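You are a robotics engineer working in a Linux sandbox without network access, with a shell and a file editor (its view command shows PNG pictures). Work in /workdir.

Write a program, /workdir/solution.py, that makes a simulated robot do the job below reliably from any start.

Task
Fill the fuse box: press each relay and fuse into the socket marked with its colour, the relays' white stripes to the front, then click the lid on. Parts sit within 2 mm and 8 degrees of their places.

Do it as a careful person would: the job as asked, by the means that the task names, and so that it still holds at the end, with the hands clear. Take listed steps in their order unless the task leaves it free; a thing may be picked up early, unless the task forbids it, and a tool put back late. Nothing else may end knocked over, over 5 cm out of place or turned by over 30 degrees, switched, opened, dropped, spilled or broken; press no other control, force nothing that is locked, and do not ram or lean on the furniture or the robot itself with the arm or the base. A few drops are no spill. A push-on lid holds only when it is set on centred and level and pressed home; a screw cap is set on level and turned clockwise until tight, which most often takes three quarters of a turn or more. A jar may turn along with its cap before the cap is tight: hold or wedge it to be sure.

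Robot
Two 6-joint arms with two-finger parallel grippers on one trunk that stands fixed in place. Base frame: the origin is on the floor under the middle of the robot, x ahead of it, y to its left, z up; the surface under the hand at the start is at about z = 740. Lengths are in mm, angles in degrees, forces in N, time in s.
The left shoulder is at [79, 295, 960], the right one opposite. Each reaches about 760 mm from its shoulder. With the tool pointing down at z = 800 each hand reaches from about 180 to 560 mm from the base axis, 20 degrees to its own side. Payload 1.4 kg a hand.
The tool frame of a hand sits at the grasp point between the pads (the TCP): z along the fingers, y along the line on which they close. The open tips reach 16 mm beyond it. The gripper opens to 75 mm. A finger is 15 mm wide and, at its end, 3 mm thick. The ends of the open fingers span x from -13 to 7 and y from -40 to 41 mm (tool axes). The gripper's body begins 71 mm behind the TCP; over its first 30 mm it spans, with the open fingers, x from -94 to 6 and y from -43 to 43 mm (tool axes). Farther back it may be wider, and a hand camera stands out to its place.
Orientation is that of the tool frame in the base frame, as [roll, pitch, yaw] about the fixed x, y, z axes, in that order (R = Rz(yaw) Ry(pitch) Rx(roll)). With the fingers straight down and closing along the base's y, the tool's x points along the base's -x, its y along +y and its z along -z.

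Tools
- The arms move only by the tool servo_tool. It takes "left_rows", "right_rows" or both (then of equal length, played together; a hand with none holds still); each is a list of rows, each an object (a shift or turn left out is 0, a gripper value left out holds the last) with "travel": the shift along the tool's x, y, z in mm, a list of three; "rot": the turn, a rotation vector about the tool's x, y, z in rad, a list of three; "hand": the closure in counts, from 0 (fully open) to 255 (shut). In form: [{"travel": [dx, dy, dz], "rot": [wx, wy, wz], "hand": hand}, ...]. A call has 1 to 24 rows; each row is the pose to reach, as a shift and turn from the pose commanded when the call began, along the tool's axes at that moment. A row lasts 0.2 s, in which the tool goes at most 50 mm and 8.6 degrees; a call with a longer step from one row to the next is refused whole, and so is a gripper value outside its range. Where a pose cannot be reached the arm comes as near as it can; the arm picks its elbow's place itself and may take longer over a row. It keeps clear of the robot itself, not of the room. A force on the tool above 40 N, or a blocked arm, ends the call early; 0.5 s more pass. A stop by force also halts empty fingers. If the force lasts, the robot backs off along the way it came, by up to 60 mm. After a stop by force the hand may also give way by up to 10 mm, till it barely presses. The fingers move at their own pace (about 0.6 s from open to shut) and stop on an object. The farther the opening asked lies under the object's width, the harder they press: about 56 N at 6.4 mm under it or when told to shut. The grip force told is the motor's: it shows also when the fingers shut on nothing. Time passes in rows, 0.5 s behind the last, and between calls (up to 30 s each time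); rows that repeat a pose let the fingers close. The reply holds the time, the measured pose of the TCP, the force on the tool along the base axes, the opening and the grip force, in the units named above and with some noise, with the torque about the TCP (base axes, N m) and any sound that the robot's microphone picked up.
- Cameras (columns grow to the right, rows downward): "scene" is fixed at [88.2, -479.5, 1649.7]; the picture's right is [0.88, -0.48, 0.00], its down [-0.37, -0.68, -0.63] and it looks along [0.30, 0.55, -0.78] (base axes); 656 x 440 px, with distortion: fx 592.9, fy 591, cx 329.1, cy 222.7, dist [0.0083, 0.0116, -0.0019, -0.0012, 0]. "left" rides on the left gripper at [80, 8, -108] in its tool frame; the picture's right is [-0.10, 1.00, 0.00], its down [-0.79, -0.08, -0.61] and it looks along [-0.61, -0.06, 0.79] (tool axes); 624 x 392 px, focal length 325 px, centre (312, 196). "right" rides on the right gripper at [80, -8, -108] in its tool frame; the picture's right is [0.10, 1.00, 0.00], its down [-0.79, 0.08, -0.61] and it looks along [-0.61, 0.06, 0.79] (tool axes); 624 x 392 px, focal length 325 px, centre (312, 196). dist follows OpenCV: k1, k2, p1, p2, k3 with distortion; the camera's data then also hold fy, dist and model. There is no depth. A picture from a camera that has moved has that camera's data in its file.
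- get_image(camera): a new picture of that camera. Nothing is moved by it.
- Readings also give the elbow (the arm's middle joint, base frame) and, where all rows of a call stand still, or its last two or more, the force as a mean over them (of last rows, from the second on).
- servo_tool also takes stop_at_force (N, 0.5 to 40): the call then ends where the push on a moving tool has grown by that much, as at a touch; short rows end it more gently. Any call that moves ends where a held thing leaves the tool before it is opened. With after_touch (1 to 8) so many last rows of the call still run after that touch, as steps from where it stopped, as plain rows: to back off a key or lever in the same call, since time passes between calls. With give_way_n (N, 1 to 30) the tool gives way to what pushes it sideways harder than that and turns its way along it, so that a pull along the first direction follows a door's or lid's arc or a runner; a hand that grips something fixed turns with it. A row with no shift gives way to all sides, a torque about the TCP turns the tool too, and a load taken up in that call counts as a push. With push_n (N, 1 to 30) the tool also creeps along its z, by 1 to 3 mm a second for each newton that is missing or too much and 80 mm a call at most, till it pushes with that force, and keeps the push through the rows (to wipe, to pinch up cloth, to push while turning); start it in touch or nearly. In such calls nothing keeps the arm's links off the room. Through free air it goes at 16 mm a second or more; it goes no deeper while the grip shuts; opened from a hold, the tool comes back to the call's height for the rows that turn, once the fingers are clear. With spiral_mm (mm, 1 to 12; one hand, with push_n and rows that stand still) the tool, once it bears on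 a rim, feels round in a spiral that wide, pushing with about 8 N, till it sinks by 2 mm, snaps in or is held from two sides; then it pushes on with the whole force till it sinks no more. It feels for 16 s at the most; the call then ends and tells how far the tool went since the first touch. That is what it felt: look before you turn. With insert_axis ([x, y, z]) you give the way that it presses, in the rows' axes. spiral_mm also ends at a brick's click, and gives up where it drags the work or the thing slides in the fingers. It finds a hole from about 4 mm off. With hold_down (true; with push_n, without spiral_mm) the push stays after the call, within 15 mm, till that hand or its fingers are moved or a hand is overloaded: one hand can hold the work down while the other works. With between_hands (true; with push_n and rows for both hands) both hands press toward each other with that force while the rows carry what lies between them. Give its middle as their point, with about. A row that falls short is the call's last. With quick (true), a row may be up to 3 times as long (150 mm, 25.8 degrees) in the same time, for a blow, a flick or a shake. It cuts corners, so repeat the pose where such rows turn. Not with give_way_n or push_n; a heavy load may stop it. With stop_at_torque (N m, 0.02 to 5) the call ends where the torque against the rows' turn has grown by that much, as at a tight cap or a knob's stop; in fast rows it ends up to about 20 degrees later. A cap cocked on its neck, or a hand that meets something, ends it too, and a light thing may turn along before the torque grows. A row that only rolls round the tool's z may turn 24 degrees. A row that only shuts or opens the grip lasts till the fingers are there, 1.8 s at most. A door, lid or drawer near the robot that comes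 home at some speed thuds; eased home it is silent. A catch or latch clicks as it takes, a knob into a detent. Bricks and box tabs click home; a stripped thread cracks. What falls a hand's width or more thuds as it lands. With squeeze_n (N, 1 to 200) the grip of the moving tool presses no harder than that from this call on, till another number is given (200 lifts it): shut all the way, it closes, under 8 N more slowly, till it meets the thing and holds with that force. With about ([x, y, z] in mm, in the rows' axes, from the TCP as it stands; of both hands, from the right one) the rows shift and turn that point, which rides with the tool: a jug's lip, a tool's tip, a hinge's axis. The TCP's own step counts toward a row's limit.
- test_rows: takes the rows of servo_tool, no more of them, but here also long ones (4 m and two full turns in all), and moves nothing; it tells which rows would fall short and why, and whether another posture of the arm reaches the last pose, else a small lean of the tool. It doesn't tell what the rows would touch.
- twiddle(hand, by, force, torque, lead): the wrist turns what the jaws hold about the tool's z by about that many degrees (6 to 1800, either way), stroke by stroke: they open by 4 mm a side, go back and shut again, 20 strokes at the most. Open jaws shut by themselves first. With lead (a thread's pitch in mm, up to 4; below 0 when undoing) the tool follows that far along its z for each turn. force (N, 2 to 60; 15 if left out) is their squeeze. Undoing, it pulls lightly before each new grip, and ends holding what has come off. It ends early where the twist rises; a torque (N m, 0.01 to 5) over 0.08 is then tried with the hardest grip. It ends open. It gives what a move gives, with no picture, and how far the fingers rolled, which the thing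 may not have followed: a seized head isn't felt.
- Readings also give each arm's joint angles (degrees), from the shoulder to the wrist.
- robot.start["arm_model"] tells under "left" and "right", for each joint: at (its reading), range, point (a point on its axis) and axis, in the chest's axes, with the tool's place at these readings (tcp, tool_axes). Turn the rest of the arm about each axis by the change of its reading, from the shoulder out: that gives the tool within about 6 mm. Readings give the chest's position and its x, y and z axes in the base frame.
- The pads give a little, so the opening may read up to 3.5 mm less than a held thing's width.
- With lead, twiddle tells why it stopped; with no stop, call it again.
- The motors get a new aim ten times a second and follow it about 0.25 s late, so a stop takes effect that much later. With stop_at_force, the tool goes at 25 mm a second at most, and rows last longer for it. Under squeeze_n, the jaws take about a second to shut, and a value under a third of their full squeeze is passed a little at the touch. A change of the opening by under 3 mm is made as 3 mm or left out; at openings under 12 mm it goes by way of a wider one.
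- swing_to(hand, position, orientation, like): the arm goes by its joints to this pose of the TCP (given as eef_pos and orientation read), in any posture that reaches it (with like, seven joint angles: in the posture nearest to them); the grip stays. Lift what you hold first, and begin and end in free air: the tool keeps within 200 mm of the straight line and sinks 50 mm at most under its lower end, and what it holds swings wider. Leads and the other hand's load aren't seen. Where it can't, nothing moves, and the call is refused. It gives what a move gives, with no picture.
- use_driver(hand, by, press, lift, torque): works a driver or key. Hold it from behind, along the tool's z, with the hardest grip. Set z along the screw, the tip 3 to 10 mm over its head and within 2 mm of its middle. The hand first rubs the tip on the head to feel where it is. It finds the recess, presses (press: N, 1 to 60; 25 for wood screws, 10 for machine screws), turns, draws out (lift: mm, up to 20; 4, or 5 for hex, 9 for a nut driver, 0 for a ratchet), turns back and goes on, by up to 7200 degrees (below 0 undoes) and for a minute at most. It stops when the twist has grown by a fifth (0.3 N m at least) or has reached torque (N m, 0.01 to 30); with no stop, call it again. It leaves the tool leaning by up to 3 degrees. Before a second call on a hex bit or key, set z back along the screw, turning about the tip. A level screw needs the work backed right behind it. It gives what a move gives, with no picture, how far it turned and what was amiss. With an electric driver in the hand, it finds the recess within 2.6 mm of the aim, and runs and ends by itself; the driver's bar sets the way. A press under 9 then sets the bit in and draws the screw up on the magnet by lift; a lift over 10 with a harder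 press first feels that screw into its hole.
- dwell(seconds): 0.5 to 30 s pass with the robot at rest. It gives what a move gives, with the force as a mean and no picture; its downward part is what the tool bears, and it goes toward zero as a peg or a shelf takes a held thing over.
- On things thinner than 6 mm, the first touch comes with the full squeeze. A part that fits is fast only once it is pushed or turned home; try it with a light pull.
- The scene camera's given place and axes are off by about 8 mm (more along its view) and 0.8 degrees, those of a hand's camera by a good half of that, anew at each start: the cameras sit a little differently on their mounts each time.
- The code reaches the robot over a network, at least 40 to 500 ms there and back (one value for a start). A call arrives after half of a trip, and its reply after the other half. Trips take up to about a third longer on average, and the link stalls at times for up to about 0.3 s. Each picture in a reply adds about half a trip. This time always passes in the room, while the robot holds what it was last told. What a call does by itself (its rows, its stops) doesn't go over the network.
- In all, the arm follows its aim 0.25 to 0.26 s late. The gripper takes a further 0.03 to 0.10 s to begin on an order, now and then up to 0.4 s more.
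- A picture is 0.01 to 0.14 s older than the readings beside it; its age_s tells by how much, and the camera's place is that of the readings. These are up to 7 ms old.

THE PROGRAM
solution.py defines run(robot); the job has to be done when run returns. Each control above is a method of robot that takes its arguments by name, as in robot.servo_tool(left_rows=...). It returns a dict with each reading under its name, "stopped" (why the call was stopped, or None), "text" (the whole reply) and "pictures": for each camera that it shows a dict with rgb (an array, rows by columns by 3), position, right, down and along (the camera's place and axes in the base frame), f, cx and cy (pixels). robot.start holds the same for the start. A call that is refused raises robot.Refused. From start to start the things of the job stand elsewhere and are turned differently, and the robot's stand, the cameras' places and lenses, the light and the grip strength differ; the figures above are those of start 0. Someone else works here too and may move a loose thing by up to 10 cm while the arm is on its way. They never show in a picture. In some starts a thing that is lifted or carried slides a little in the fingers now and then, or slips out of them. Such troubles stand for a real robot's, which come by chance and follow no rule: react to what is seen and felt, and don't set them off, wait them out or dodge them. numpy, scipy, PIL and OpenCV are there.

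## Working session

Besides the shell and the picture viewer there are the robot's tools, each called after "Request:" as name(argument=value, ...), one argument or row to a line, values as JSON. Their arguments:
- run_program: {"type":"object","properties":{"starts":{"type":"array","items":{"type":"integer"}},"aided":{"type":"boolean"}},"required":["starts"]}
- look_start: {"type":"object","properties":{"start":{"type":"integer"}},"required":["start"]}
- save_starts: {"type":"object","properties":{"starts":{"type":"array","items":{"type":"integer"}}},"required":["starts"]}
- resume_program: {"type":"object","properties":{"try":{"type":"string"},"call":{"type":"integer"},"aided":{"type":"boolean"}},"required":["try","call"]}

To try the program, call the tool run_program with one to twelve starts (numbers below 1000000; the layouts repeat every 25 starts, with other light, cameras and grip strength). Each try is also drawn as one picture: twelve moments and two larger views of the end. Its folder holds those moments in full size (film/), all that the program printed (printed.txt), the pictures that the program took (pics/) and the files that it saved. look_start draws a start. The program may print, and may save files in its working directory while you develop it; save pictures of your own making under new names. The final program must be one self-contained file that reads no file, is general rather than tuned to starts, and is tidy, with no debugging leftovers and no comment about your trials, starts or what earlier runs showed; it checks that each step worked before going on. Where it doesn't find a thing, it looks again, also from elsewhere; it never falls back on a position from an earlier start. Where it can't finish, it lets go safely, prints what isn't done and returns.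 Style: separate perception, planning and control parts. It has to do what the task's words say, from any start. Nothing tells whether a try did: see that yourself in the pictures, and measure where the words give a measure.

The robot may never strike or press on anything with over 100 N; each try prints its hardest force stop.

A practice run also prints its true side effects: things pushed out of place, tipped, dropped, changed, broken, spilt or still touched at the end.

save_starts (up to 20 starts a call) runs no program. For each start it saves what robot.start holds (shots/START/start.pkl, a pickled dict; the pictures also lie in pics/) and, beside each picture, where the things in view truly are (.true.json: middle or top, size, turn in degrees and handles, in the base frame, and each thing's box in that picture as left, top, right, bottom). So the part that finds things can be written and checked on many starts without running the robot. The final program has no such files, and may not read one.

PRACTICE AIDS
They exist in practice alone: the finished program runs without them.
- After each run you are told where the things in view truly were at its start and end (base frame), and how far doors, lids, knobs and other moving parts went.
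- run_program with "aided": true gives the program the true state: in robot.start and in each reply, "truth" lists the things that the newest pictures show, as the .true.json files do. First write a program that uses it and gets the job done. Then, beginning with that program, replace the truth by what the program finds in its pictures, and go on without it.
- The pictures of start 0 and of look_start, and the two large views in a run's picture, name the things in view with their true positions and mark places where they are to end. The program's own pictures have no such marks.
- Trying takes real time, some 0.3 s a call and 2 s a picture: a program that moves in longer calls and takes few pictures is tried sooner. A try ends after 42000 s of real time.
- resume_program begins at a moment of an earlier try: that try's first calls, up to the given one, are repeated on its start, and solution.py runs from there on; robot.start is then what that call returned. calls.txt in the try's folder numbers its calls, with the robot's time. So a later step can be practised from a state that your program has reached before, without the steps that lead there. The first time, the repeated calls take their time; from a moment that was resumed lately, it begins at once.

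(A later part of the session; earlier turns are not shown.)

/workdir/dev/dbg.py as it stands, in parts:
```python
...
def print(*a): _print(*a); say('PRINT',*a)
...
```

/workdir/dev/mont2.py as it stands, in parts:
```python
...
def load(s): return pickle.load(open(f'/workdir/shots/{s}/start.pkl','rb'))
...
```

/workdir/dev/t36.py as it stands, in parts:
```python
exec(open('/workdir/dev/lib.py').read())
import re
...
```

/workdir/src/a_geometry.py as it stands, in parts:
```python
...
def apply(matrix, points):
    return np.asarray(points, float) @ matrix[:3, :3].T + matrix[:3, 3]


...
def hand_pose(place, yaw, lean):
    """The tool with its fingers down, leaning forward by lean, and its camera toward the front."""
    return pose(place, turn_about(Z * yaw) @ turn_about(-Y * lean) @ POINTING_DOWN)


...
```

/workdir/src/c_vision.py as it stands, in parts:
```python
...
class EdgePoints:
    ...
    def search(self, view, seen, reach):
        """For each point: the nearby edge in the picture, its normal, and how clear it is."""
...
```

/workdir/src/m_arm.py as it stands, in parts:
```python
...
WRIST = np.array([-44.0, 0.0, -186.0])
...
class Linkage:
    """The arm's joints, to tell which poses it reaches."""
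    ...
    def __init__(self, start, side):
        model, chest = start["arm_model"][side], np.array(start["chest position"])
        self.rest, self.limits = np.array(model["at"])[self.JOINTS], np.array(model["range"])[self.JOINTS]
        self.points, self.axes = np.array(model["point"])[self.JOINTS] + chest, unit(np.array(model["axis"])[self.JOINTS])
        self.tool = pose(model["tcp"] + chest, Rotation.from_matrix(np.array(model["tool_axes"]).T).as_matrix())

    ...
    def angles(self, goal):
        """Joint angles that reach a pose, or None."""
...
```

View /workdir/view/a.png

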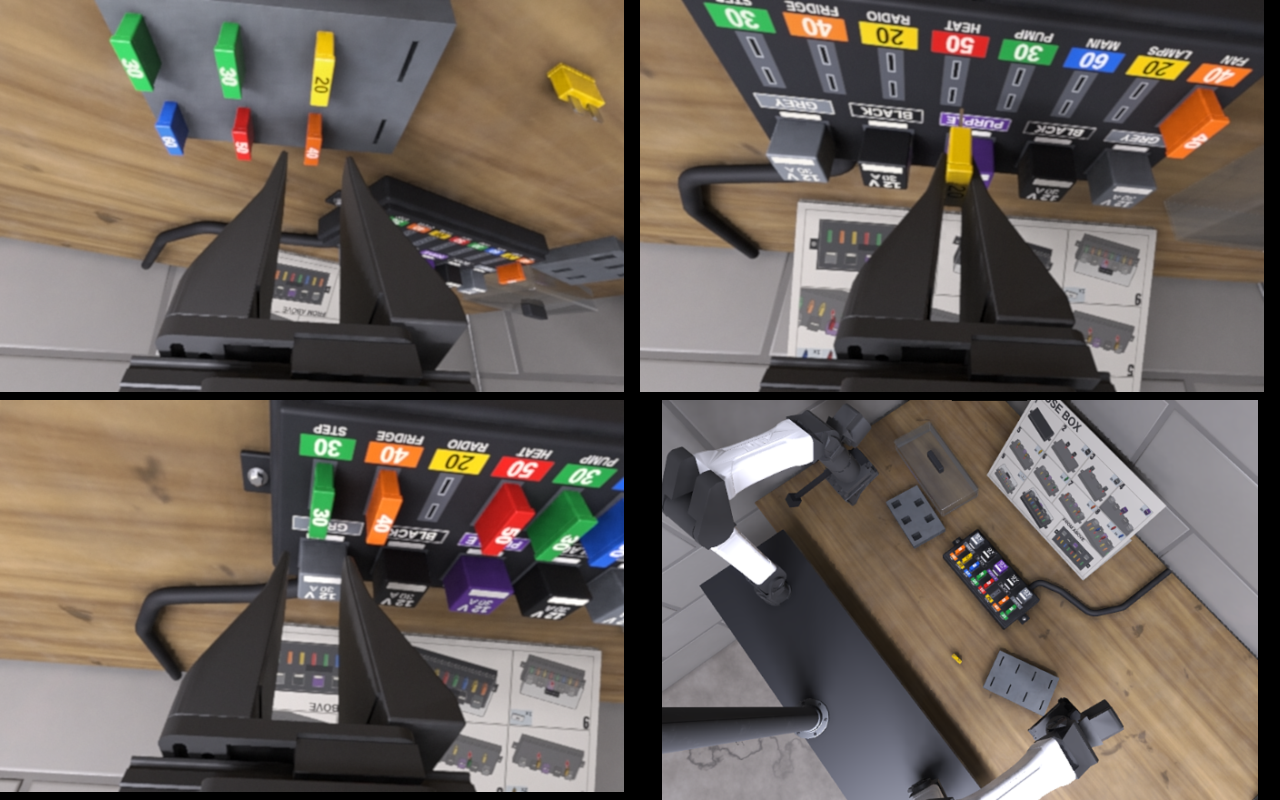

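```bash
cd /workdir; cat > dev/t37.py <<'E'
exec(open('/workdir/dev/lib.py').read())
import re
from collections import Counter
D={}
for s in (12,13):
    out,S=pickle.load(open(f'/workdir/runs/019_start{s}/map.pkl','rb'))
    for y,z,lean,yaw,t in out: D[y,z,lean,yaw]=t
print(S['chest position'])
LK=Linkage(S,'left'); C=Counter(); pts=[]
for (y,z,lean,yaw),t in sorted(D.items(),key=lambda kv:(kv[0][2],kv[0][3],kv[0][1],kv[0][0])):
    m=re.search(r'\(row (\d+): ([^;]*);',t)
    C[m and re.sub(r'\d','',m[2])]+=1
    if m and 'body' in m[2]:
        x=430-10*(int(m[1])-1); T=hand_pose((x+5,y,z),yaw,lean); a=LK.angles(T)
        pts.append((y,z,lean,yaw,x,int(m[1])))
        if z==785 or len(pts)%6==0: print(y,z,lean,yaw,'x',x,'cam',apply(T,(80,8,-108)),'wrist',apply(T,WRIST),'q',None if a is None else a.round(0))
print(C)
pickle.dump((D,S),open('/workdir/dev/map.pkl','wb'))
E
python dev/t37.py
```

```text
[-0.0, -0.2, 960.0]
50 785 -36 -120 x 260 cam [272.55  47.07 919.4 ] wrist [192.54 -75.51 909.61] q [ 69.  52.  92.  61. 117. -45.]
150 785 -36 -120 x 260 cam [272.55 147.07 919.4 ] wrist [192.54  24.49 909.61] q [ 62.  38. 121.  43. 120. -52.]
220 785 -36 -120 x 260 cam [272.55 217.07 919.4 ] wrist [192.54  94.49 909.61] q [ 55.  29. 138.  29. 122. -60.]
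290 785 -36 -120 x 260 cam [272.55 287.07 919.4 ] wrist [192.54 164.49 909.61] q [ 42.  22. 153.  14. 125. -75.]
360 785 -36 -120 x 260 cam [272.55 357.07 919.4 ] wrist [192.54 234.49 909.61] q [  22.   16.  167.   -8.  126. -100.]
150 860 -36 -120 x 270 cam [282.55 147.07 994.4 ] wrist [202.54  24.49 984.61] q [ 61.  26. 117.  57. 120. -54.]
290 757 -36 -90 x 220 cam [233.   291.24 891.4 ] wrist [225.   145.08 881.61] q [ 41.  36. 140.  29. 116. -43.]
150 785 -36 -90 x 220 cam [233.   151.24 919.4 ] wrist [225.     5.08 909.61] q [ 60.  44. 109.  59. 107. -25.]
220 785 -36 -90 x 220 cam [233.   221.24 919.4 ] wrist [225.    75.08 909.61] q [ 52.  36. 126.  47. 111. -32.]
290 785 -36 -90 x 220 cam [233.   291.24 919.4 ] wrist [225.   145.08 909.61] q [ 41.  29. 141.  36. 116. -43.]
360 785 -36 -90 x 220 cam [233.   361.24 919.4 ] wrist [225.   215.08 909.61] q [ 24.  23. 153.  21. 123. -61.]
440 785 -36 -90 x 220 cam [233.   441.24 919.4 ] wrist [225.   295.08 909.61] q [ -2.  18. 162.  -1. 126. -93.]
440 860 -36 -90 x 220 cam [233.   441.24 994.4 ] wrist [225.   295.08 984.61] q [ -2.  -8. 157.  29. 126. -93.]
150 785 -36 90 x 220 cam [217.   148.76 919.4 ] wrist [225.   294.92 909.61] q [  6.  17. 162.  -4.  54.  97.]
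220 785 -36 90 x 220 cam [217.   218.76 919.4 ] wrist [225.   364.92 909.61] q [-18.  21. 155.  16.  56.  68.]
290 785 -36 90 x 220 cam [217.   288.76 919.4 ] wrist [225.   434.92 909.61] q [-37.  27. 144.  32.  62.  47.]
360 785 -36 90 x 220 cam [217.   358.76 919.4 ] wrist [225.   504.92 909.61] q [-50.  34. 131.  44.  68.  35.]
360 860 -36 90 x 210 cam [207.   358.76 994.4 ] wrist [215.   504.92 984.61] q [-51.  19. 130.  61.  68.  33.]
360 757 0 -90 x 220 cam [233. 440. 865.] wrist [225. 316. 943.] q [ -6.   7. 160.  13.  90. -96.]
50 785 0 -90 x 220 cam [233. 130. 893.] wrist [225.   6. 971.] q [ 61.  29. 116.  35.  90. -29.]
150 785 0 -90 x 220 cam [233. 230. 893.] wrist [225. 106. 971.] q [ 50.  15. 138.  27.  90. -40.]
220 785 0 -90 x 220 cam [233. 300. 893.] wrist [225. 176. 971.] q [ 37.   6. 149.  25.  90. -53.]
290 785 0 -90 x 220 cam [233. 370. 893.] wrist [225. 246. 971.] q [ 18.  -0. 156.  24.  90. -72.]
360 785 0 -90 x 220 cam [233. 440. 893.] wrist [225. 316. 971.] q [ -6.  -2. 158.  24.  90. -96.]
50 860 0 -90 x 200 cam [213. 130. 968.] wrist [ 205.    6. 1046.] q [ 64.  18. 112.  50.  90. -26.]
290 860 0 0 x 220 cam [145. 298. 968.] wrist [ 269.  290. 1046.] q [  3.  -7. 140.  47.  90.   3.]
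50 785 0 60 x 210 cam [168.07 -15.28 893.  ] wrist [237.    88.11 971.  ] q [ 50.  19. 132.  29.  90. 110.]
150 785 0 60 x 210 cam [168.07  84.72 893.  ] wrist [237.   188.11 971.  ] q [ 32.   7. 148.  25.  90.  92.]
220 785 0 60 x 210 cam [168.07 154.72 893.  ] wrist [237.   258.11 971.  ] q [ 13.   1. 154.  24.  90.  73.]
290 785 0 60 x 210 cam [168.07 224.72 893.  ] wrist [237.   328.11 971.  ] q [ -9.   1. 155.  24.  90.  51.]
360 785 0 60 x 210 cam [168.07 294.72 893.  ] wrist [237.   398.11 971.  ] q [-29.   6. 150.  25.  90.  31.]
150 860 0 60 x 200 cam [158.07  84.72 968.  ] wrist [ 227.    188.11 1046.  ] q [ 34.  -9. 141.  48.  90.  94.]
150 757 20 -30 x 280 cam [191.91 212.98 831.13] wrist [265.71 161.13 946.83] q [ 34.  17. 145.  -2.  91.   4.]
-50 785 20 -30 x 270 cam [181.91  12.98 859.13] wrist [255.71 -38.87 974.83] q [ 59.  35. 105.  22. 100.  28.]
50 785 20 -30 x 270 cam [181.91 112.98 859.13] wrist [255.71  61.13 974.83] q [ 50.  21. 128.  12.  97.  19.]
150 785 20 -30 x 270 cam [181.91 212.98 859.13] wrist [255.71 161.13 974.83] q [ 35.   9. 145.   6.  92.   5.]
220 785 20 -30 x 270 cam [181.91 282.98 859.13] wrist [255.71 231.13 974.83] q [ 20.   3. 153.   5.  86. -10.]
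290 785 20 -30 x 270 cam [181.91 352.98 859.13] wrist [255.71 301.13 974.83] q [  1.   0. 155.   7.  80. -28.]
360 785 20 -30 x 270 cam [181.91 422.98 859.13] wrist [255.71 371.13 974.83] q [-19.   3. 151.  12.  75. -47.]
440 785 20 -30 x 210 cam [121.91 502.98 859.13] wrist [195.71 451.13 974.83] q [-46.   4. 150.  21.  71. -75.]
220 860 20 -30 x 240 cam [151.91 282.98 934.13] wrist [ 225.71  231.13 1049.83] q [ 23. -19. 148.  31.  88.  -7.]
290 757 20 0 x 290 cam [182.89 298.   831.13] wrist [272.73 290.   946.83] q [  3.  12. 153.  -5.  91.   2.]
-50 785 20 0 x 280 cam [172.89 -42.   859.13] wrist [262.73 -50.   974.83] q [ 59.  38.  99.  32. 107.  57.]
50 785 20 0 x 280 cam [172.89  58.   859.13] wrist [262.73  50.   974.83] q [ 50.  24. 124.  20. 105.  48.]
150 785 20 0 x 280 cam [172.89 158.   859.13] wrist [262.73 150.   974.83] q [ 36.  11. 142.  10. 101.  34.]
220 785 20 0 x 280 cam [172.89 228.   859.13] wrist [262.73 220.   974.83] q [ 21.   5. 150.   6.  97.  20.]
290 785 20 0 x 280 cam [172.89 298.   859.13] wrist [262.73 290.   974.83] q [  3.   2. 154.   5.  91.   3.]
360 785 20 0 x 280 cam [172.89 368.   859.13] wrist [262.73 360.   974.83] q [-16.   4. 152.   5.  85. -15.]
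150 757 20 30 x 280 cam [183.91 100.87 831.13] wrist [265.71 138.87 946.83] q [ 37.  20. 139.  13. 108.  65.]
-50 785 20 30 x 270 cam [173.91 -99.13 859.13] wrist [255.71 -61.13 974.83] q [ 61.  41.  93.  46. 110.  91.]
50 785 20 30 x 270 cam [173.91   0.87 859.13] wrist [255.71  38.87 974.83] q [ 52.  26. 120.  32. 110.  81.]
150 785 20 30 x 270 cam [173.91 100.87 859.13] wrist [255.71 138.87 974.83] q [ 38.  13. 139.  20. 108.  67.]
220 785 20 30 x 270 cam [173.91 170.87 859.13] wrist [255.71 208.87 974.83] q [ 23.   5. 149.  14. 106.  52.]
290 785 20 30 x 270 cam [173.91 240.87 859.13] wrist [255.71 278.87 974.83] q [  5.   1. 154.   8. 101.  33.]
360 785 20 30 x 270 cam [173.91 310.87 859.13] wrist [255.71 348.87 974.83] q [-15.   2. 154.   5.  95.  15.]
440 785 20 30 x 270 cam [173.91 390.87 859.13] wrist [255.71 428.87 974.83] q [-33.   8. 147.   5.  89.  -3.]
290 860 20 30 x 200 cam [103.91 240.87 934.13] wrist [ 185.71  278.87 1049.83] q [  8. -34. 155.  43. 102.  36.]
290 757 36 -30 x 290 cam [187.97 361.03 797.35] wrist [231.15 326.87 933.34] q [ -7.  10. 165. -25.  69. -31.]
-50 785 36 -30 x 290 cam [187.97  21.03 825.35] wrist [231.15 -13.13 961.34] q [ 60.  30. 120.  -2. 107.  25.]
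50 785 36 -30 x 290 cam [187.97 121.03 825.35] wrist [231.15  86.87 961.34] q [ 50.  17. 142. -13. 102.  17.]
150 785 36 -30 x 290 cam [187.97 221.03 825.35] wrist [231.15 186.87 961.34] q [ 33.   6. 158. -19.  92.   3.]
220 785 36 -30 x 290 cam [187.97 291.03 825.35] wrist [231.15 256.87 961.34] q [ 15.  -0. 164. -19.  81. -12.]
290 785 36 -30 x 290 cam [187.97 361.03 825.35] wrist [231.15 326.87 961.34] q [ -7.  -2. 164. -12.  69. -31.]
360 785 36 -30 x 290 cam [187.97 431.03 825.35] wrist [231.15 396.87 961.34] q [-27.   3. 157.  -2.  61. -51.]
440 785 36 -30 x 220 cam [117.97 511.03 825.35] wrist [161.15 476.87 961.34] q [-57.   7. 150.  21.  54. -86.]
290 860 36 -30 x 200 cam [ 97.97 361.03 900.35] wrist [ 141.15  326.87 1036.34] q [-13. -53. 164.  41.  66. -37.]
360 757 36 0 x 310 cam [186.8  368.   797.35] wrist [241.27 360.   933.34] q [-17.  13. 162. -30.  80. -14.]
-50 785 36 0 x 310 cam [186.8  -42.   825.35] wrist [241.27 -50.   961.34] q [ 61.  37. 106.  18. 121.  56.]
50 785 36 0 x 310 cam [186.8   58.   825.35] wrist [241.27  50.   961.34] q [ 52.  22. 131.   3. 118.  46.]
150 785 36 0 x 310 cam [186.8  158.   825.35] wrist [241.27 150.   961.34] q [ 38.  10. 150. -10. 111.  32.]
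220 785 36 0 x 310 cam [186.8  228.   825.35] wrist [241.27 220.   961.34] q [ 22.   4. 159. -17. 103.  19.]
290 785 36 0 x 310 cam [186.8  298.   825.35] wrist [241.27 290.   961.34] q [  3.   1. 163. -20.  92.   2.]
360 785 36 0 x 310 cam [186.8  368.   825.35] wrist [241.27 360.   961.34] q [-17.   3. 161. -18.  80. -14.]
440 785 36 0 x 210 cam [ 86.8  448.   825.35] wrist [141.27 440.   961.34] q [-56.  -4. 164.  -2.  61. -51.]
-50 757 36 30 x 300 cam [ 189.97 -107.17  797.35] wrist [241.15 -86.87 933.34] q [ 63.  49.  88.  45. 126.  94.]
440 757 36 30 x 300 cam [189.97 382.83 797.35] wrist [241.15 403.13 933.34] q [-30.  16. 158. -30.  90.   0.]
-50 785 36 30 x 300 cam [ 189.97 -107.17  825.35] wrist [241.15 -86.87 961.34] q [ 63.  46.  87.  49. 126.  94.]
50 785 36 30 x 300 cam [189.97  -7.17 825.35] wrist [241.15  13.13 961.34] q [ 56.  29. 117.  31. 126.  85.]
150 785 36 30 x 300 cam [189.97  92.83 825.35] wrist [241.15 113.13 961.34] q [ 43.  15. 140.  13. 124.  70.]
220 785 36 30 x 300 cam [189.97 162.83 825.35] wrist [241.15 183.13 961.34] q [ 30.   7. 152.   1. 121.  55.]
290 785 36 30 x 300 cam [189.97 232.83 825.35] wrist [241.15 253.13 961.34] q [ 12.   1. 160. -10. 113.  36.]
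360 785 36 30 x 300 cam [189.97 302.83 825.35] wrist [241.15 323.13 961.34] q [ -9.   1. 162. -17. 102.  18.]
440 785 36 30 x 300 cam [189.97 382.83 825.35] wrist [241.15 403.13 961.34] q [-30.   6. 157. -19.  90.   0.]
50 757 54 -90 x 220 cam [233.   184.4  755.76] wrist [225.   174.61 901.92] q [ 41.  27. 160. -49.  52. -35.]
-50 785 54 -90 x 220 cam [233.    84.4  783.76] wrist [225.    74.61 929.92] q [ 56.  26. 144. -39.  63. -22.]
50 785 54 -90 x 220 cam [233.   184.4  783.76] wrist [225.   174.61 929.92] q [ 41.  16. 160. -38.  52. -35.]
150 785 54 -90 x 220 cam [233.   284.4  783.76] wrist [225.   274.61 929.92] q [ 14.   7. 165. -10.  38. -67.]
220 785 54 -90 x 220 cam [233.   354.4  783.76] wrist [225.   344.61 929.92] q [ -10.   12.  156.   25.   37. -107.]
50 757 54 -45 x 250 cam [165.62 150.69 755.76] wrist [166.88 138.12 901.92] q [ 56.  31. 164. -69.  99.   6.]
-50 785 54 -45 x 270 cam [185.62  50.69 783.76] wrist [186.88  38.12 929.92] q [ 63.  28. 142. -42. 105.  11.]
50 785 54 -45 x 270 cam [185.62 150.69 783.76] wrist [186.88 138.12 929.92] q [ 51.  20. 162. -56.  95.   4.]
290 785 54 -45 x 270 cam [185.62 390.69 783.76] wrist [186.88 378.12 929.92] q [-26.   4. 170. -18.  40. -59.]
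360 785 54 -45 x 240 cam [155.62 460.69 783.76] wrist [156.88 448.12 929.92] q [ -52.   12.  156.   21.   37. -101.]
-50 757 54 0 x 290 cam [160.6  -42.   755.76] wrist [170.39 -50.   901.92] q [ 70.  41. 117.  -3. 140.  58.]
-50 785 54 0 x 320 cam [190.6  -42.   783.76] wrist [200.39 -50.   929.92] q [ 66.  37. 115.  -1. 138.  53.]
50 785 54 0 x 320 cam [190.6   58.   783.76] wrist [200.39  50.   929.92] q [ 58.  25. 140. -21. 133.  43.]
150 785 54 0 x 320 cam [190.6  158.   783.76] wrist [200.39 150.   929.92] q [ 44.  16. 161. -43. 124.  29.]
220 785 54 0 x 320 cam [190.6  228.   783.76] wrist [200.39 220.   929.92] q [ 27.  15. 172. -57. 112.  17.]
360 785 54 0 x 320 cam [190.6  368.   783.76] wrist [200.39 360.   929.92] q [-21.  15. 174. -61.  73. -13.]
440 785 54 0 x 230 cam [100.6  448.   783.76] wrist [110.39 440.   929.92] q [-65.   5. 172. -27.  43. -51.]
150 860 54 0 x 320 cam [190.6  158.   858.76] wrist [ 200.39  150.   1004.92] q [ 44.  -8. 156. -13. 124.  29.]
Counter({"the arm would meet the robot's body": 213, None: 51, 'joint  at its end ( is at the shoulder)': 47, "the arm can't take that pose from this posture": 4})
```

```bash
cd /workdir
cat dev/t33.py | head -50
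```

```text
exec(open('/workdir/dev/lib.py').read())
from collections import defaultdict
D=defaultdict(list)
for s,n,d,hs,k in pickle.load(open('/tmp/holders.pkl','rb')):
    if k!='relay': continue
    v=View.__new__(View); v.__dict__=d; kind=Relay
    g=np.stack(np.meshgrid(np.linspace(-48,48,17),np.linspace(-76,76,25),[0.]),-1).reshape(-1,3); eye=inverse(hs)[:3,3]
    for p in make_holder(Relay).pieces()[1:]:
        if isinstance(p,Block): g=g[~p.hides(eye,g,1.0)]
    px=v.pixels(apply(hs,g)); px=px[v.usable(px)]; ref=np.percentile(brightness(v.colours(px[None])[0]),65)
    for (x,y),c in zip(HOLDER_SLOTS[kind],COL[kind]):
        seen=hs@pose((x,y,0))
        top=patch(v,seen,(0,0,26),(24,24,0)); blank=patch(v,seen,(-4.2,0,26),(2,22,0))
        if top is None: continue
        b=brightness(top)
        for q in (5,10,20): D[c,q].append((np.percentile(b,q)/ref,s,n))
        if blank is not None: D[c,99].append((np.median(brightness(blank))/ref,s,n))
for k in sorted(D):
    if k[0]=='purple': continue
    a=sorted(D[k]); print(k,len(a),[(round(float(x),2),s,n) for x,s,n in (a[-8:] if k[0]=='black' else a[:8])],np.median([x[0] for x in a]))
```

```bash
cd /workdir && wc -l src/*.py && cat src/a_geometry.py src/b_shapes.py src/c_vision.py
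```

```text
   70 src/a_geometry.py
  165 src/b_shapes.py
  270 src/c_vision.py
   47 src/d_camera.py
   86 src/e_colours.py
  133 src/f_things.py
  108 src/k_plan.py
  156 src/m_arm.py
  220 src/p_skills.py
   16 src/y_run.py
 1271 total
"""Fill a fuse box with relays and fuses, then click its lid on."""
import cv2
import numpy as np
from scipy.ndimage import maximum_filter
from scipy.spatial.transform import Rotation

# ======================================================================================
# Geometry. Lengths are in mm, angles in degrees; a pose is a 4x4 matrix.
# A thing's own frame has x to its rear, y to its left and z up.
# ======================================================================================

X, Y, Z = np.eye(3)
POINTING_DOWN = np.diag([-1.0, 1.0, -1.0])


def pose(place=(0, 0, 0), turn=np.eye(3)):
    matrix = np.eye(4)
    matrix[:3, :3], matrix[:3, 3] = turn, place
    return matrix


def turn_about(vector):
    return Rotation.from_rotvec(vector, degrees=True).as_matrix()


def turn_vector(matrix):
    return Rotation.from_matrix(matrix[:3, :3]).as_rotvec(degrees=True)


def inverse(matrix):
    back = matrix[:3, :3].T
    return pose(-back @ matrix[:3, 3], back)


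def apply(matrix, points):
    return np.asarray(points, float) @ matrix[:3, :3].T + matrix[:3, 3]


def shifted(matrix, shift):
    """The same pose, moved along the base axes."""
    return pose(shift) @ matrix


def level_pose(place, yaw):
    return pose(place, turn_about(Z * yaw))


def yaw_of(matrix):
    return np.degrees(np.arctan2(matrix[1, 0] - matrix[0, 1], matrix[0, 0] + matrix[1, 1]))


def difference(first, second):
    """Shift and turn vector, along the base axes, that lead from one pose to another."""
    return second[:3, 3] - first[:3, 3], turn_vector(second[:3, :3] @ first[:3, :3].T)


def unit(vectors):
    return vectors / (np.linalg.norm(vectors, axis=-1, keepdims=True) + 1e-9)


def hand_pose(place, yaw, lean):
    """The tool with its fingers down, leaning forward by lean, and its camera toward the front."""
    return pose(place, turn_about(Z * yaw) @ turn_about(-Y * lean) @ POINTING_DOWN)


def between(first, second, share):
    shift, turn = difference(first, second)
    return pose(first[:3, 3] + share * shift, turn_about(share * turn) @ first[:3, :3])


# ======================================================================================
# Perception: what the things look like
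# ======================================================================================

BENCH_Z = 740.0
PAINT = {
    "orange": (240, 115, 35), "yellow": (235, 200, 30), "green": (35, 175, 75),
    "red": (215, 30, 35), "blue": (35, 105, 220), "purple": (115, 55, 175),
    "grey": (150, 150, 150), "black": (45, 45, 45), "white": (230, 230, 230),
    "wood": (160, 134, 96), "holder": (108, 108, 108), "box": (58, 58, 58),
    "socket": (112, 112, 116), "handle": (60, 60, 64), "print": (170, 170, 170),
    "some fuse": (220, 110, 35), "some relay": (110, 105, 115), "clear": (146, 128, 104),
}
BRIGHTER = np.ones(3) / np.sqrt(3)
ANY_CONTRAST = np.zeros(3)
CORNER_SIGNS = np.array([(a, b, c) for a in (-1, 1) for b in (-1, 1) for c in (-1, 1)])


def contrast_of(colour):
    """The direction in colour space in which a paint stands out from dull surroundings."""
    chroma = np.array(PAINT[colour], float) - np.mean(PAINT[colour])
    if colour == "clear":
        return unit(np.array([-1.0, 0.0, 1.0]))
    if colour.startswith("some") or np.linalg.norm(chroma) < 50:
        return ANY_CONTRAST
    return unit(chroma)


class Block:
    """A box with rounded edges, set in its shape's frame by a pose.

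    creases: edges between two seen faces show too. joined: the top (1) or bottom (-1) edges don't show.
    """

    def __init__(self, place, size, colour, radius=0.0, creases=False, joined=0, weight=1.0):
        self.pose = pose(place)
        self.half = np.array(size, float) / 2
        self.colour, self.radius, self.creases, self.joined, self.weight = colour, radius, creases, joined, weight

    def corners(self, margin=0.0):
        return apply(self.pose, CORNER_SIGNS * (self.half + margin))

    def faces(self, eye):
        """Outline and paint of each face that is turned to the eye."""
        local = apply(inverse(self.pose), eye)
        for axis in range(3):
            if abs(local[axis]) > self.half[axis]:
                side = CORNER_SIGNS[:, axis] == np.sign(local[axis])
                shade = 0.65 + 0.35 * abs(self.pose[2, axis])
                yield self.corners()[side][[0, 1, 3, 2]], np.array(PAINT[self.colour]) * shade

    def lines(self, eye):
        """The edges seen from the eye: ends, outward direction, radius, contrast, weight."""
        local, core = apply(inverse(self.pose), eye), self.half - self.radius
        for along in range(3):
            a, b = (along + 1) % 3, (along + 2) % 3
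            for signs in ((-1, -1), (-1, 1), (1, -1), (1, 1)):
                seen = [s * local[k] > self.half[k] for s, k in zip(signs, (a, b))]
                out = np.zeros(3)
                out[[a, b]] = signs
                if not any(seen) or (all(seen) and not self.creases) or out[2] * self.joined > 0:
                    continue
                reach = np.eye(3)[along] * core[along]
                ends = apply(self.pose, [out * core - reach, out * core + reach])
                contrast = ANY_CONTRAST if all(seen) else contrast_of(self.colour)
                yield ends, self.pose[:3, :3] @ out, self.radius, contrast, self.weight

    def hides(self, eye, points, margin):
        """Which points lie behind this block, grown by the margin."""
        back = inverse(self.pose)
        start = apply(back, eye)
        ray = apply(back, points) - start + 1e-9
        low, high = (-self.half - margin - start) / ray, (self.half + margin - start) / ray
        enter, leave = np.minimum(low, high).max(1), np.maximum(low, high).min(1)
        return (enter < leave) & (leave > 0) & (enter < 1 - (2 * margin + 2) / np.linalg.norm(ray, axis=1))


class Mark:
    """A printed rectangle on a face; sides names its clean edges: front, rear, left, right."""

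    def __init__(self, place, size, colour, sides="frlr", weight=1.0):
        self.pose = pose(place)
        self.half = np.array([size[0], size[1], 0.0]) / 2
        self.colour, self.sides, self.weight = colour, sides, weight

    def faces(self, eye):
        if apply(inverse(self.pose), eye)[2] > 0:
            yield apply(self.pose, CORNER_SIGNS[[0, 2, 6, 4]] * self.half), np.array(PAINT[self.colour])

    def lines(self, eye):
        if unit(apply(inverse(self.pose), eye))[2] < 0.1:
            return
        for flag, out, along in zip(self.sides, (-X, X, Y, -Y), (Y, Y, X, X)):
            if flag != "-":
                ends = apply(self.pose, [(out - along) * self.half, (out + along) * self.half])
                yield ends, self.pose[:3, :3] @ out, 0.0, BRIGHTER, self.weight


def placed(pieces, where):
    """Fresh pieces of a part, moved to their place in a larger shape."""
    for piece in pieces:
        piece.pose = where @ piece.pose
    return pieces


class Relay:
    """A part's origin is the middle of its body's underside; its pins reach below that."""
    name, colours = "relay", ("black", "grey", "purple")
    length, width, height, pins = 28.0, 28.0, 26.0, 12.0

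    @staticmethod
    def pieces(colour, close=False):
        return [Block((0, 0, 13), (27.8, 27.8, 26), colour, radius=1.5),
                Mark((-9.7, 0, 26), (5.35, 22.4), "white"),
                Mark((5, 0, 26), (12, 17), "print" if colour == "grey" else "socket", sides="----")]


class Fuse:
    name, colours = "fuse", ("yellow", "green", "orange", "red", "blue")
    length, width, height, pins = 30.0, 9.0, 22.0, 12.0

    @staticmethod
    def pieces(colour, close=False):
        return [Block((0, 0, 9.25), (28.4, 8.1, 18.5), colour, radius=0.5, joined=1),
                Block((0, 0, 20.1), (29.9, 9.2, 3.2), "some fuse", radius=0.5, creases=close, joined=0 if close else -1)]


HOLDER_HEIGHT = 20.0
HOLDER_SIZE = {Relay: (104, 160), Fuse: (106, 170)}
HOLDER_SLOTS = {Relay: [(-29, 58), (-29, 0), (-29, -58), (29, 29), (29, -29)],
                Fuse: [(x, y) for x in (-29, 29) for y in (69, 23, -23, -69)]}
BOX_HEIGHT = 36.0
SOCKETS = {Relay: [(31.5, 100.0 - 50 * i) for i in range(5)],
           Fuse: [(-22.55, 30.48 * (3.5 - i)) for i in range(8)]}
LABEL_X = {Relay: 4.4, Fuse: -44.7}


def holder_pieces(kind):
    """A holder's origin is the middle of its top."""
    return [Block((0, 0, -HOLDER_HEIGHT / 2), (*HOLDER_SIZE[kind], HOLDER_HEIGHT), "holder", creases=True)]


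def box_pieces():
    """The box's origin is the middle of its printed top."""
    pieces = [Block((-1, 0, -BOX_HEIGHT / 2), (116, 254, BOX_HEIGHT), "box", weight=0)]
    for x, y in SOCKETS[Fuse]:
        pieces += [Mark((x, y, 0), (31.3, 11.5), "socket", sides="-rlr"),
                   Mark((LABEL_X[Fuse], y, 0), (10.4, 24.5), "some fuse")]
    for x, y in SOCKETS[Relay]:
        pieces += [Mark((x, y, 0), (30.6, 30.6), "socket", sides="-rlr"),
                   Mark((14.1, y, 0), (4.2, 22.5), "white"),
                   Mark((LABEL_X[Relay], y, 0), (10.9, 40.6), "print", sides="f-lr", weight=0.5)]
    return pieces



LID_HEIGHT = 45.0
HANDLE = np.array([15.5, 66.0, 21.7])


def lid_pieces():
    """The lid's origin is the middle of its clear top, under the handle."""
    return [Block((0, 0, -LID_HEIGHT / 2), (125.3, 266, LID_HEIGHT), "clear", radius=2.0, weight=0.5),
            Block((0, 0, HANDLE[2] / 2), HANDLE, "handle", radius=2.0)]

# ======================================================================================
# Perception: finding a shape in a picture and fitting its pose
# ======================================================================================

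def colour_balance(picture):
    """Gains for red, green and blue that give the bench its usual colour."""
    rgb = picture["rgb"].reshape(-1, 3).astype(float)
    red, green, blue = rgb.T
    wood = (red > 1.07 * green) & (green > 1.12 * blue) & (red < 2.3 * blue) & (red > 60)
    return np.array(PAINT["wood"]) / np.median(rgb[wood], axis=0) if wood.mean() > 0.02 else np.ones(3)


class View:
    """One picture. told is the camera's pose by the readings; covered marks useless pixels."""

    def __init__(self, picture, balance=np.ones(3)):
        self.rgb = np.minimum(picture["rgb"] * balance, 255 * balance.min()).astype(np.float32)
        self.focal = np.array([picture["f"], picture.get("fy", picture["f"])])
        self.centre = np.array([picture["cx"], picture["cy"]]) - 0.5
        self.distortion = np.array(picture.get("dist", np.zeros(5)), float)
        axes = np.array([picture["right"], picture["down"], picture["along"]]).T
        self.told = pose(picture["position"], Rotation.from_matrix(axes).as_matrix())
        self.covered = np.zeros(self.rgb.shape[:2], np.uint8)

    def pixels(self, points):
        """Where points given in the camera's frame show."""
        flat = points[..., :2] / np.maximum(points[..., 2:], 1e-3)
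        if self.distortion.any():
            k1, k2, p1, p2, k3 = self.distortion
            x, y = np.clip(flat[..., 0], -2, 2), np.clip(flat[..., 1], -2, 2)
            r2 = x * x + y * y
            gain = 1 + r2 * (k1 + r2 * (k2 + r2 * k3))
            flat = np.stack([x * gain + 2 * p1 * x * y + p2 * (r2 + 2 * x * x),
                             y * gain + 2 * p2 * x * y + p1 * (r2 + 2 * y * y)], -1)
        return np.clip(flat * self.focal + self.centre, -5000, 5000)

    def colours(self, pixels, image=None):
        """The picture's values at a two-dimensional array of pixels."""
        image = self.rgb if image is None else image
        return cv2.remap(image, pixels.astype(np.float32), None, cv2.INTER_CUBIC, borderMode=cv2.BORDER_REPLICATE)

    def usable(self, pixels):
        rows, columns = self.covered.shape
        u, v = np.round(pixels[..., 0]).astype(int), np.round(pixels[..., 1]).astype(int)
        inside = (u >= 3) & (u < columns - 3) & (v >= 3) & (v < rows - 3)
        return inside & (self.covered[np.clip(v, 0, rows - 1), np.clip(u, 0, columns - 1)] == 0)

    def cover(self, points, margin=3):
        """Mark the hull of points in the camera's frame as useless."""
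        hull = cv2.convexHull(np.round(self.pixels(points)).astype(np.int32))
        cv2.fillConvexPoly(self.covered, hull, 1)
        cv2.polylines(self.covered, [hull], True, 1, 2 * margin + 1)


class EdgePoints:
    """Points along the edges of a shape that show in a view."""
    SPACING = 3.0

    def __init__(self, view, pieces, seen):
        eye = inverse(seen)[:3, 3]
        rows = []
        for owner, piece in enumerate(pieces):
            for ends, out, radius, contrast, weight in piece.lines(eye) if piece.weight else ():
                length = np.linalg.norm(np.diff(view.pixels(apply(seen, ends)), axis=0))
                if length < 4:
                    continue
                count = int(min((length - 4) / self.SPACING + 1, 60))
                share = (2 + (length - 4) * (np.arange(count) + 0.5) / count) / length
                points = ends[0] + share[:, None] * (ends[1] - ends[0])
                along = unit(ends[1] - ends[0])
                across = unit(np.cross(along, ends[0] - eye))
                across *= np.sign(across @ out)
                rest = np.r_[across, along, contrast, weight, owner]
                rows.append(np.c_[points + radius * across, np.tile(rest, (count, 1))])
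        table = np.vstack(rows) if rows else np.zeros((0, 14))
        in_camera = apply(seen, table[:, :3])
        keep = view.usable(view.pixels(in_camera)) & (in_camera[:, 2] > 20)
        for owner, piece in enumerate(pieces):
            if isinstance(piece, Block):
                keep &= ~piece.hides(eye, table[:, :3], 1.0) | (table[:, 13] == owner) | self.rests_on(piece, table)
        table = table[keep]
        self.points, self.across, self.along = table[:, :3], table[:, 3:6], table[:, 6:9]
        self.contrast, self.weight, self.owner = table[:, 9:12], table[:, 12], table[:, 13].astype(int)

    @staticmethod
    def rests_on(block, table):
        return apply(inverse(block.pose), table[:, :3])[:, 2] > block.half[2] - 0.7

    def normals(self, view, seen):
        """Each point's pixel and the outward direction there."""
        at = view.pixels(apply(seen, self.points))
        normal = unit(view.pixels(apply(seen, self.points + 0.1 * self.along)) - at)[:, ::-1] * (1, -1)
        outward = view.pixels(apply(seen, self.points + 0.1 * self.across)) - at
        return at, normal * np.sign((outward * normal).sum(1))[:, None]

    def search(self, view, seen, reach):
        """For each point: the nearby edge in the picture, its normal, and how clear it is."""
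        at, normal = self.normals(view, seen)
        tangent = normal[:, ::-1] * (1, -1)
        steps = np.arange(-2 * reach - 4, 2 * reach + 5) / 2
        line = at[:, None] + steps[None, :, None] * normal[:, None]
        profile = sum(view.colours(line + side * tangent[:, None]) for side in (-1.5, -0.5, 0.5, 1.5)) / 4
        slope = (profile[:, :-4] + profile[:, 1:-3] - profile[:, 3:-1] - profile[:, 4:]) / 3
        steps = steps[2:-2]
        directed = self.contrast.any(1)[:, None]
        response = np.where(directed, np.einsum("nsc,nc->ns", slope, self.contrast), np.linalg.norm(slope, axis=2))
        middle = response[:, 1:-1]
        peak = (middle >= response[:, :-2]) & (middle > response[:, 2:]) & (middle > 0)
        merit = peak * np.sqrt(np.maximum(middle, 0)) * np.exp(-0.5 * (steps[1:-1] / (0.8 * reach)) ** 2)
        best, each = merit.argmax(1) + 1, np.arange(len(at))
        before, top, after = (response[each, best + k] for k in (-1, 0, 1))
        offset = steps[best] + 0.25 * (before - after) / np.minimum(before - 2 * top + after, -1e-6)
        clear = np.clip((top - 2.5) / 8, 0, 1) * (merit.max(1) > 0)
        return at + np.clip(offset, -reach - 1, reach + 1)[:, None] * normal, normal, clear


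class Fit:
    """A shape's pose in the camera's frame, fitted to the edges in a view.

    freedom is how far the pose may be off the guess along and about the shape's x, y and z.
    support is the share of edge points that were found, count how many that is; strain is the squared
    distance from the guess in units of freedom.
    """
    SCATTER = 1.0

    def __init__(self, view, pieces, guess, freedom, reaches=(7, 5, 3, 2, 2), start=np.eye(4)):
        self.seen, self.support, self.count, self.strain = guess @ start, 0.0, 0, 0.0
        stiffness = np.diag(1 / np.array(freedom, float) ** 2)
        for reach in reaches:
            self.edges = EdgePoints(view, pieces, self.seen)
            if len(self.edges.points) < 6:
                self.support, self.count = 0.0, 0
                return
            targets, normals, clear = self.edges.search(view, self.seen, reach)
            for tolerance in (reach, reach / 2, reach / 3.5):
                errors = self.step(view, targets, normals, clear, tolerance, guess, stiffness)
            self.found = (np.abs(errors) < 0.9) & (clear > 0.15)
            self.support, self.count = self.found.mean(), int(self.found.sum())
        off = inverse(guess) @ self.seen
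        self.strain = np.sum((np.r_[off[:3, 3], turn_vector(off)] / freedom) ** 2)

    def step(self, view, targets, normals, clear, tolerance, guess, stiffness):
        points = self.edges.points
        in_camera = apply(self.seen, points)
        errors = ((targets - view.pixels(in_camera)) * normals).sum(1)
        scaled = normals * view.focal / in_camera[:, 2:]
        push = np.c_[scaled, -(scaled * in_camera[:, :2]).sum(1) / in_camera[:, 2]] @ self.seen[:3, :3]
        jacobian = np.c_[push, np.cross(points, push) * np.pi / 180]
        weights = self.edges.weight * clear / (1 + (errors / tolerance) ** 2) ** 2 / self.SCATTER ** 2
        off = inverse(guess) @ self.seen
        self.information = jacobian.T @ (jacobian * weights[:, None]) + stiffness
        pull = jacobian.T @ (errors * weights) - stiffness @ np.r_[off[:3, 3], turn_vector(off)]
        change = np.linalg.solve(self.information, pull)
        self.seen = self.seen @ pose(change[:3], turn_about(change[3:]))
        return errors - jacobian @ change


def likely_poses(view, pieces, guess, span, turns=((0, 0, 0),), count=4):
    """The poses, shifted by up to span along the shape's axes, at which most of its edges meet contrast."""
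    smooth = cv2.GaussianBlur(view.rgb, (0, 0), 1.5)
    slopes = [cv2.Sobel(smooth, cv2.CV_32F, 1 - k, k, scale=1 / 8) for k in (0, 1)]
    peaks = []
    for turn in turns:
        seen = guess @ pose(turn=turn_about(turn))
        edges = EdgePoints(view, pieces, seen)
        if len(edges.points) < 6:
            continue
        some = slice(None, None, len(edges.points) // 150 + 1)
        step = max(3.5 * np.median(apply(seen, edges.points)[:, 2]) / view.focal[0], max(span) / 12)
        grid = np.stack(np.meshgrid(*(np.arange(-(s // step), s // step + 1) * step for s in span), indexing="ij"), -1)
        pixels = view.pixels(apply(seen, edges.points[some]) + (grid.reshape(-1, 1, 3) @ guess[:3, :3].T))
        normal, contrast = edges.normals(view, seen)[1][some], edges.contrast[some]
        slope = -sum(view.colours(pixels, slopes[k]) * normal[:, k:k + 1] for k in (0, 1))
        response = np.where(contrast.any(1), (slope * contrast).sum(2), np.linalg.norm(slope, axis=2))
        scores = np.sqrt(np.clip(response, 0, 16)).mean(1).reshape(grid.shape[:3])
        for at in map(tuple, np.argwhere(scores == maximum_filter(scores, 3))):
            peaks.append((scores[at], guess @ pose(grid[at], turn_about(turn))))
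    return [place for _, place in sorted(peaks, key=lambda peak: -peak[0])[:count]]


def best_of(fits):
    return max(fits, key=lambda fit: fit.count * fit.support ** 2, default=None)


def align(view, pieces, guess, span, freedom, turns=((0, 0, 0),), enough=0.88):
    """Fit a shape at a guess; where that fails, at the likeliest poses around it."""
    fit = Fit(view, pieces, guess, freedom)
    if fit.support >= enough:
        return fit
    return best_of([fit] + [Fit(view, pieces, start, freedom) for start in likely_poses(view, pieces, guess, span, turns)])


def tint(rgb):
    """A colour without its brightness."""
    rgb = np.asarray(rgb, np.float32) + 4
    return rgb / rgb.sum(-1, keepdims=True)


def shades(image):
    """How much like wood, how grey and how bright each pixel is; shadows change only the last."""
    near = [np.exp(-((tint(image) - tint(PAINT[name])) ** 2).sum(-1) / 0.065 ** 2) for name in ("wood", "white")]
    return 100 * np.dstack([*near, 0.6 * np.log(image.max(2) + 20.0)]).astype(np.float32)


def draw_flat(pieces, eye, half, cell):
    """A shape on the bench as it shows from the eye on the level plane through its origin."""
    fine = 3
    size = (2 * np.array(half) + 1) * fine
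    canvas = np.full((*size, 3), PAINT["wood"], np.uint8)
    order = sorted(pieces, key=lambda piece: (piece.pose[2, 3] + piece.half[2] > 1,
                                              isinstance(piece, Mark), -np.linalg.norm(piece.pose[:3, 3] - eye)))
    for piece in order:
        for outline, paint in piece.faces(eye):
            flat = eye[:2] + (outline[:, :2] - eye[:2]) * (eye[2] / (eye[2] - outline[:, 2:]))
            corners = (flat / cell * fine + (size - 1) / 2)[:, ::-1]
            cv2.fillConvexPoly(canvas, np.round(corners * 16).astype(np.int32), paint.tolist(), shift=4)
    return cv2.resize(shades(canvas), None, fx=1 / fine, fy=1 / fine, interpolation=cv2.INTER_AREA)


def likeness(image, valid, template):
    """Correlation of a template with the valid part of an image, lowered where little is valid."""
    def slide(picture, kernel):
        return cv2.matchTemplate(np.ascontiguousarray(picture), np.ascontiguousarray(kernel), cv2.TM_CCORR)

    ones = np.ones(template.shape[:2], np.float32)
    template = template - template.mean((0, 1))
    image = (image - image[valid > 0].mean(0)) * valid[..., None]
    count = slide(valid, ones) + 1e-3
    cross, image_spread = slide(image, template), slide((image ** 2).sum(2), ones)
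    template_spread = slide(valid, (template ** 2).sum(2))
    for channel in range(image.shape[2]):
        image_sum, template_sum = slide(image[..., channel], ones), slide(valid, template[..., channel])
        cross -= image_sum * template_sum / count
        image_spread -= image_sum ** 2 / count
        template_spread -= template_sum ** 2 / count
    score = cross / np.sqrt(np.maximum(image_spread, 30 * count) * np.maximum(template_spread, 30 * count))
    return score * np.sqrt(np.minimum(count / (0.6 * ones.size), 1))


def search_bench(view, camera, pieces, guess, span, turns, cell):
    """The likeliest level poses of a shape within span of a guess, tried at some turns; best first."""
    corners = np.vstack([piece.corners() for piece in pieces if isinstance(piece, Block)])
    half = np.ceil((np.abs(corners[:, :2]).max(0) + 14) / cell).astype(int)
    wide = half + int(np.ceil(span / cell))
    grid = np.dstack(np.meshgrid(*(np.arange(-n, n + 1) * cell for n in wide), [0.0], indexing="ij"))
    distance = np.linalg.norm(camera[:3, 3] - guess[:3, 3])
    smooth = cv2.GaussianBlur(shades(view.rgb), (0, 0), max(0.5 * cell * view.focal[0] / distance, 0.5))
    peaks = []
    for turn in turns:
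        frame = guess @ level_pose((0, 0, 0), turn)
        in_camera = apply(inverse(camera) @ frame, grid)
        pixels = view.pixels(in_camera)
        valid = (view.usable(pixels) & (in_camera[..., 2] > 20)).astype(np.float32)
        if valid.sum() < 100:
            continue
        template = draw_flat(pieces, apply(inverse(frame), camera[:3, 3]), half, cell)
        scores = likeness(view.colours(pixels, smooth), valid, cv2.GaussianBlur(template, (0, 0), 0.6))
        for at in np.argwhere((scores == cv2.dilate(scores, np.ones((5, 5)))) & (scores > 0.3)):
            peaks.append((scores[tuple(at)], frame @ pose((*((at - wide + half) * cell), 0))))
    return [place for _, place in sorted(peaks, key=lambda peak: -peak[0])]


def locate(view, camera, pieces, guess, span, turns, cell=3.0):
    """The best fit of a level shape near a guess, or None."""
    freedom = (15, 15, 15, 4, 4, 6)
    fit = best_of(Fit(view, pieces, inverse(camera) @ place, freedom, reaches=(12, 9, 7, 5, 3, 2, 2))
                  for place in search_bench(view, camera, pieces, guess, span, turns, cell)[:6])
    return fit and align(view, pieces, fit.seen, (15, 15, 15), freedom)
```

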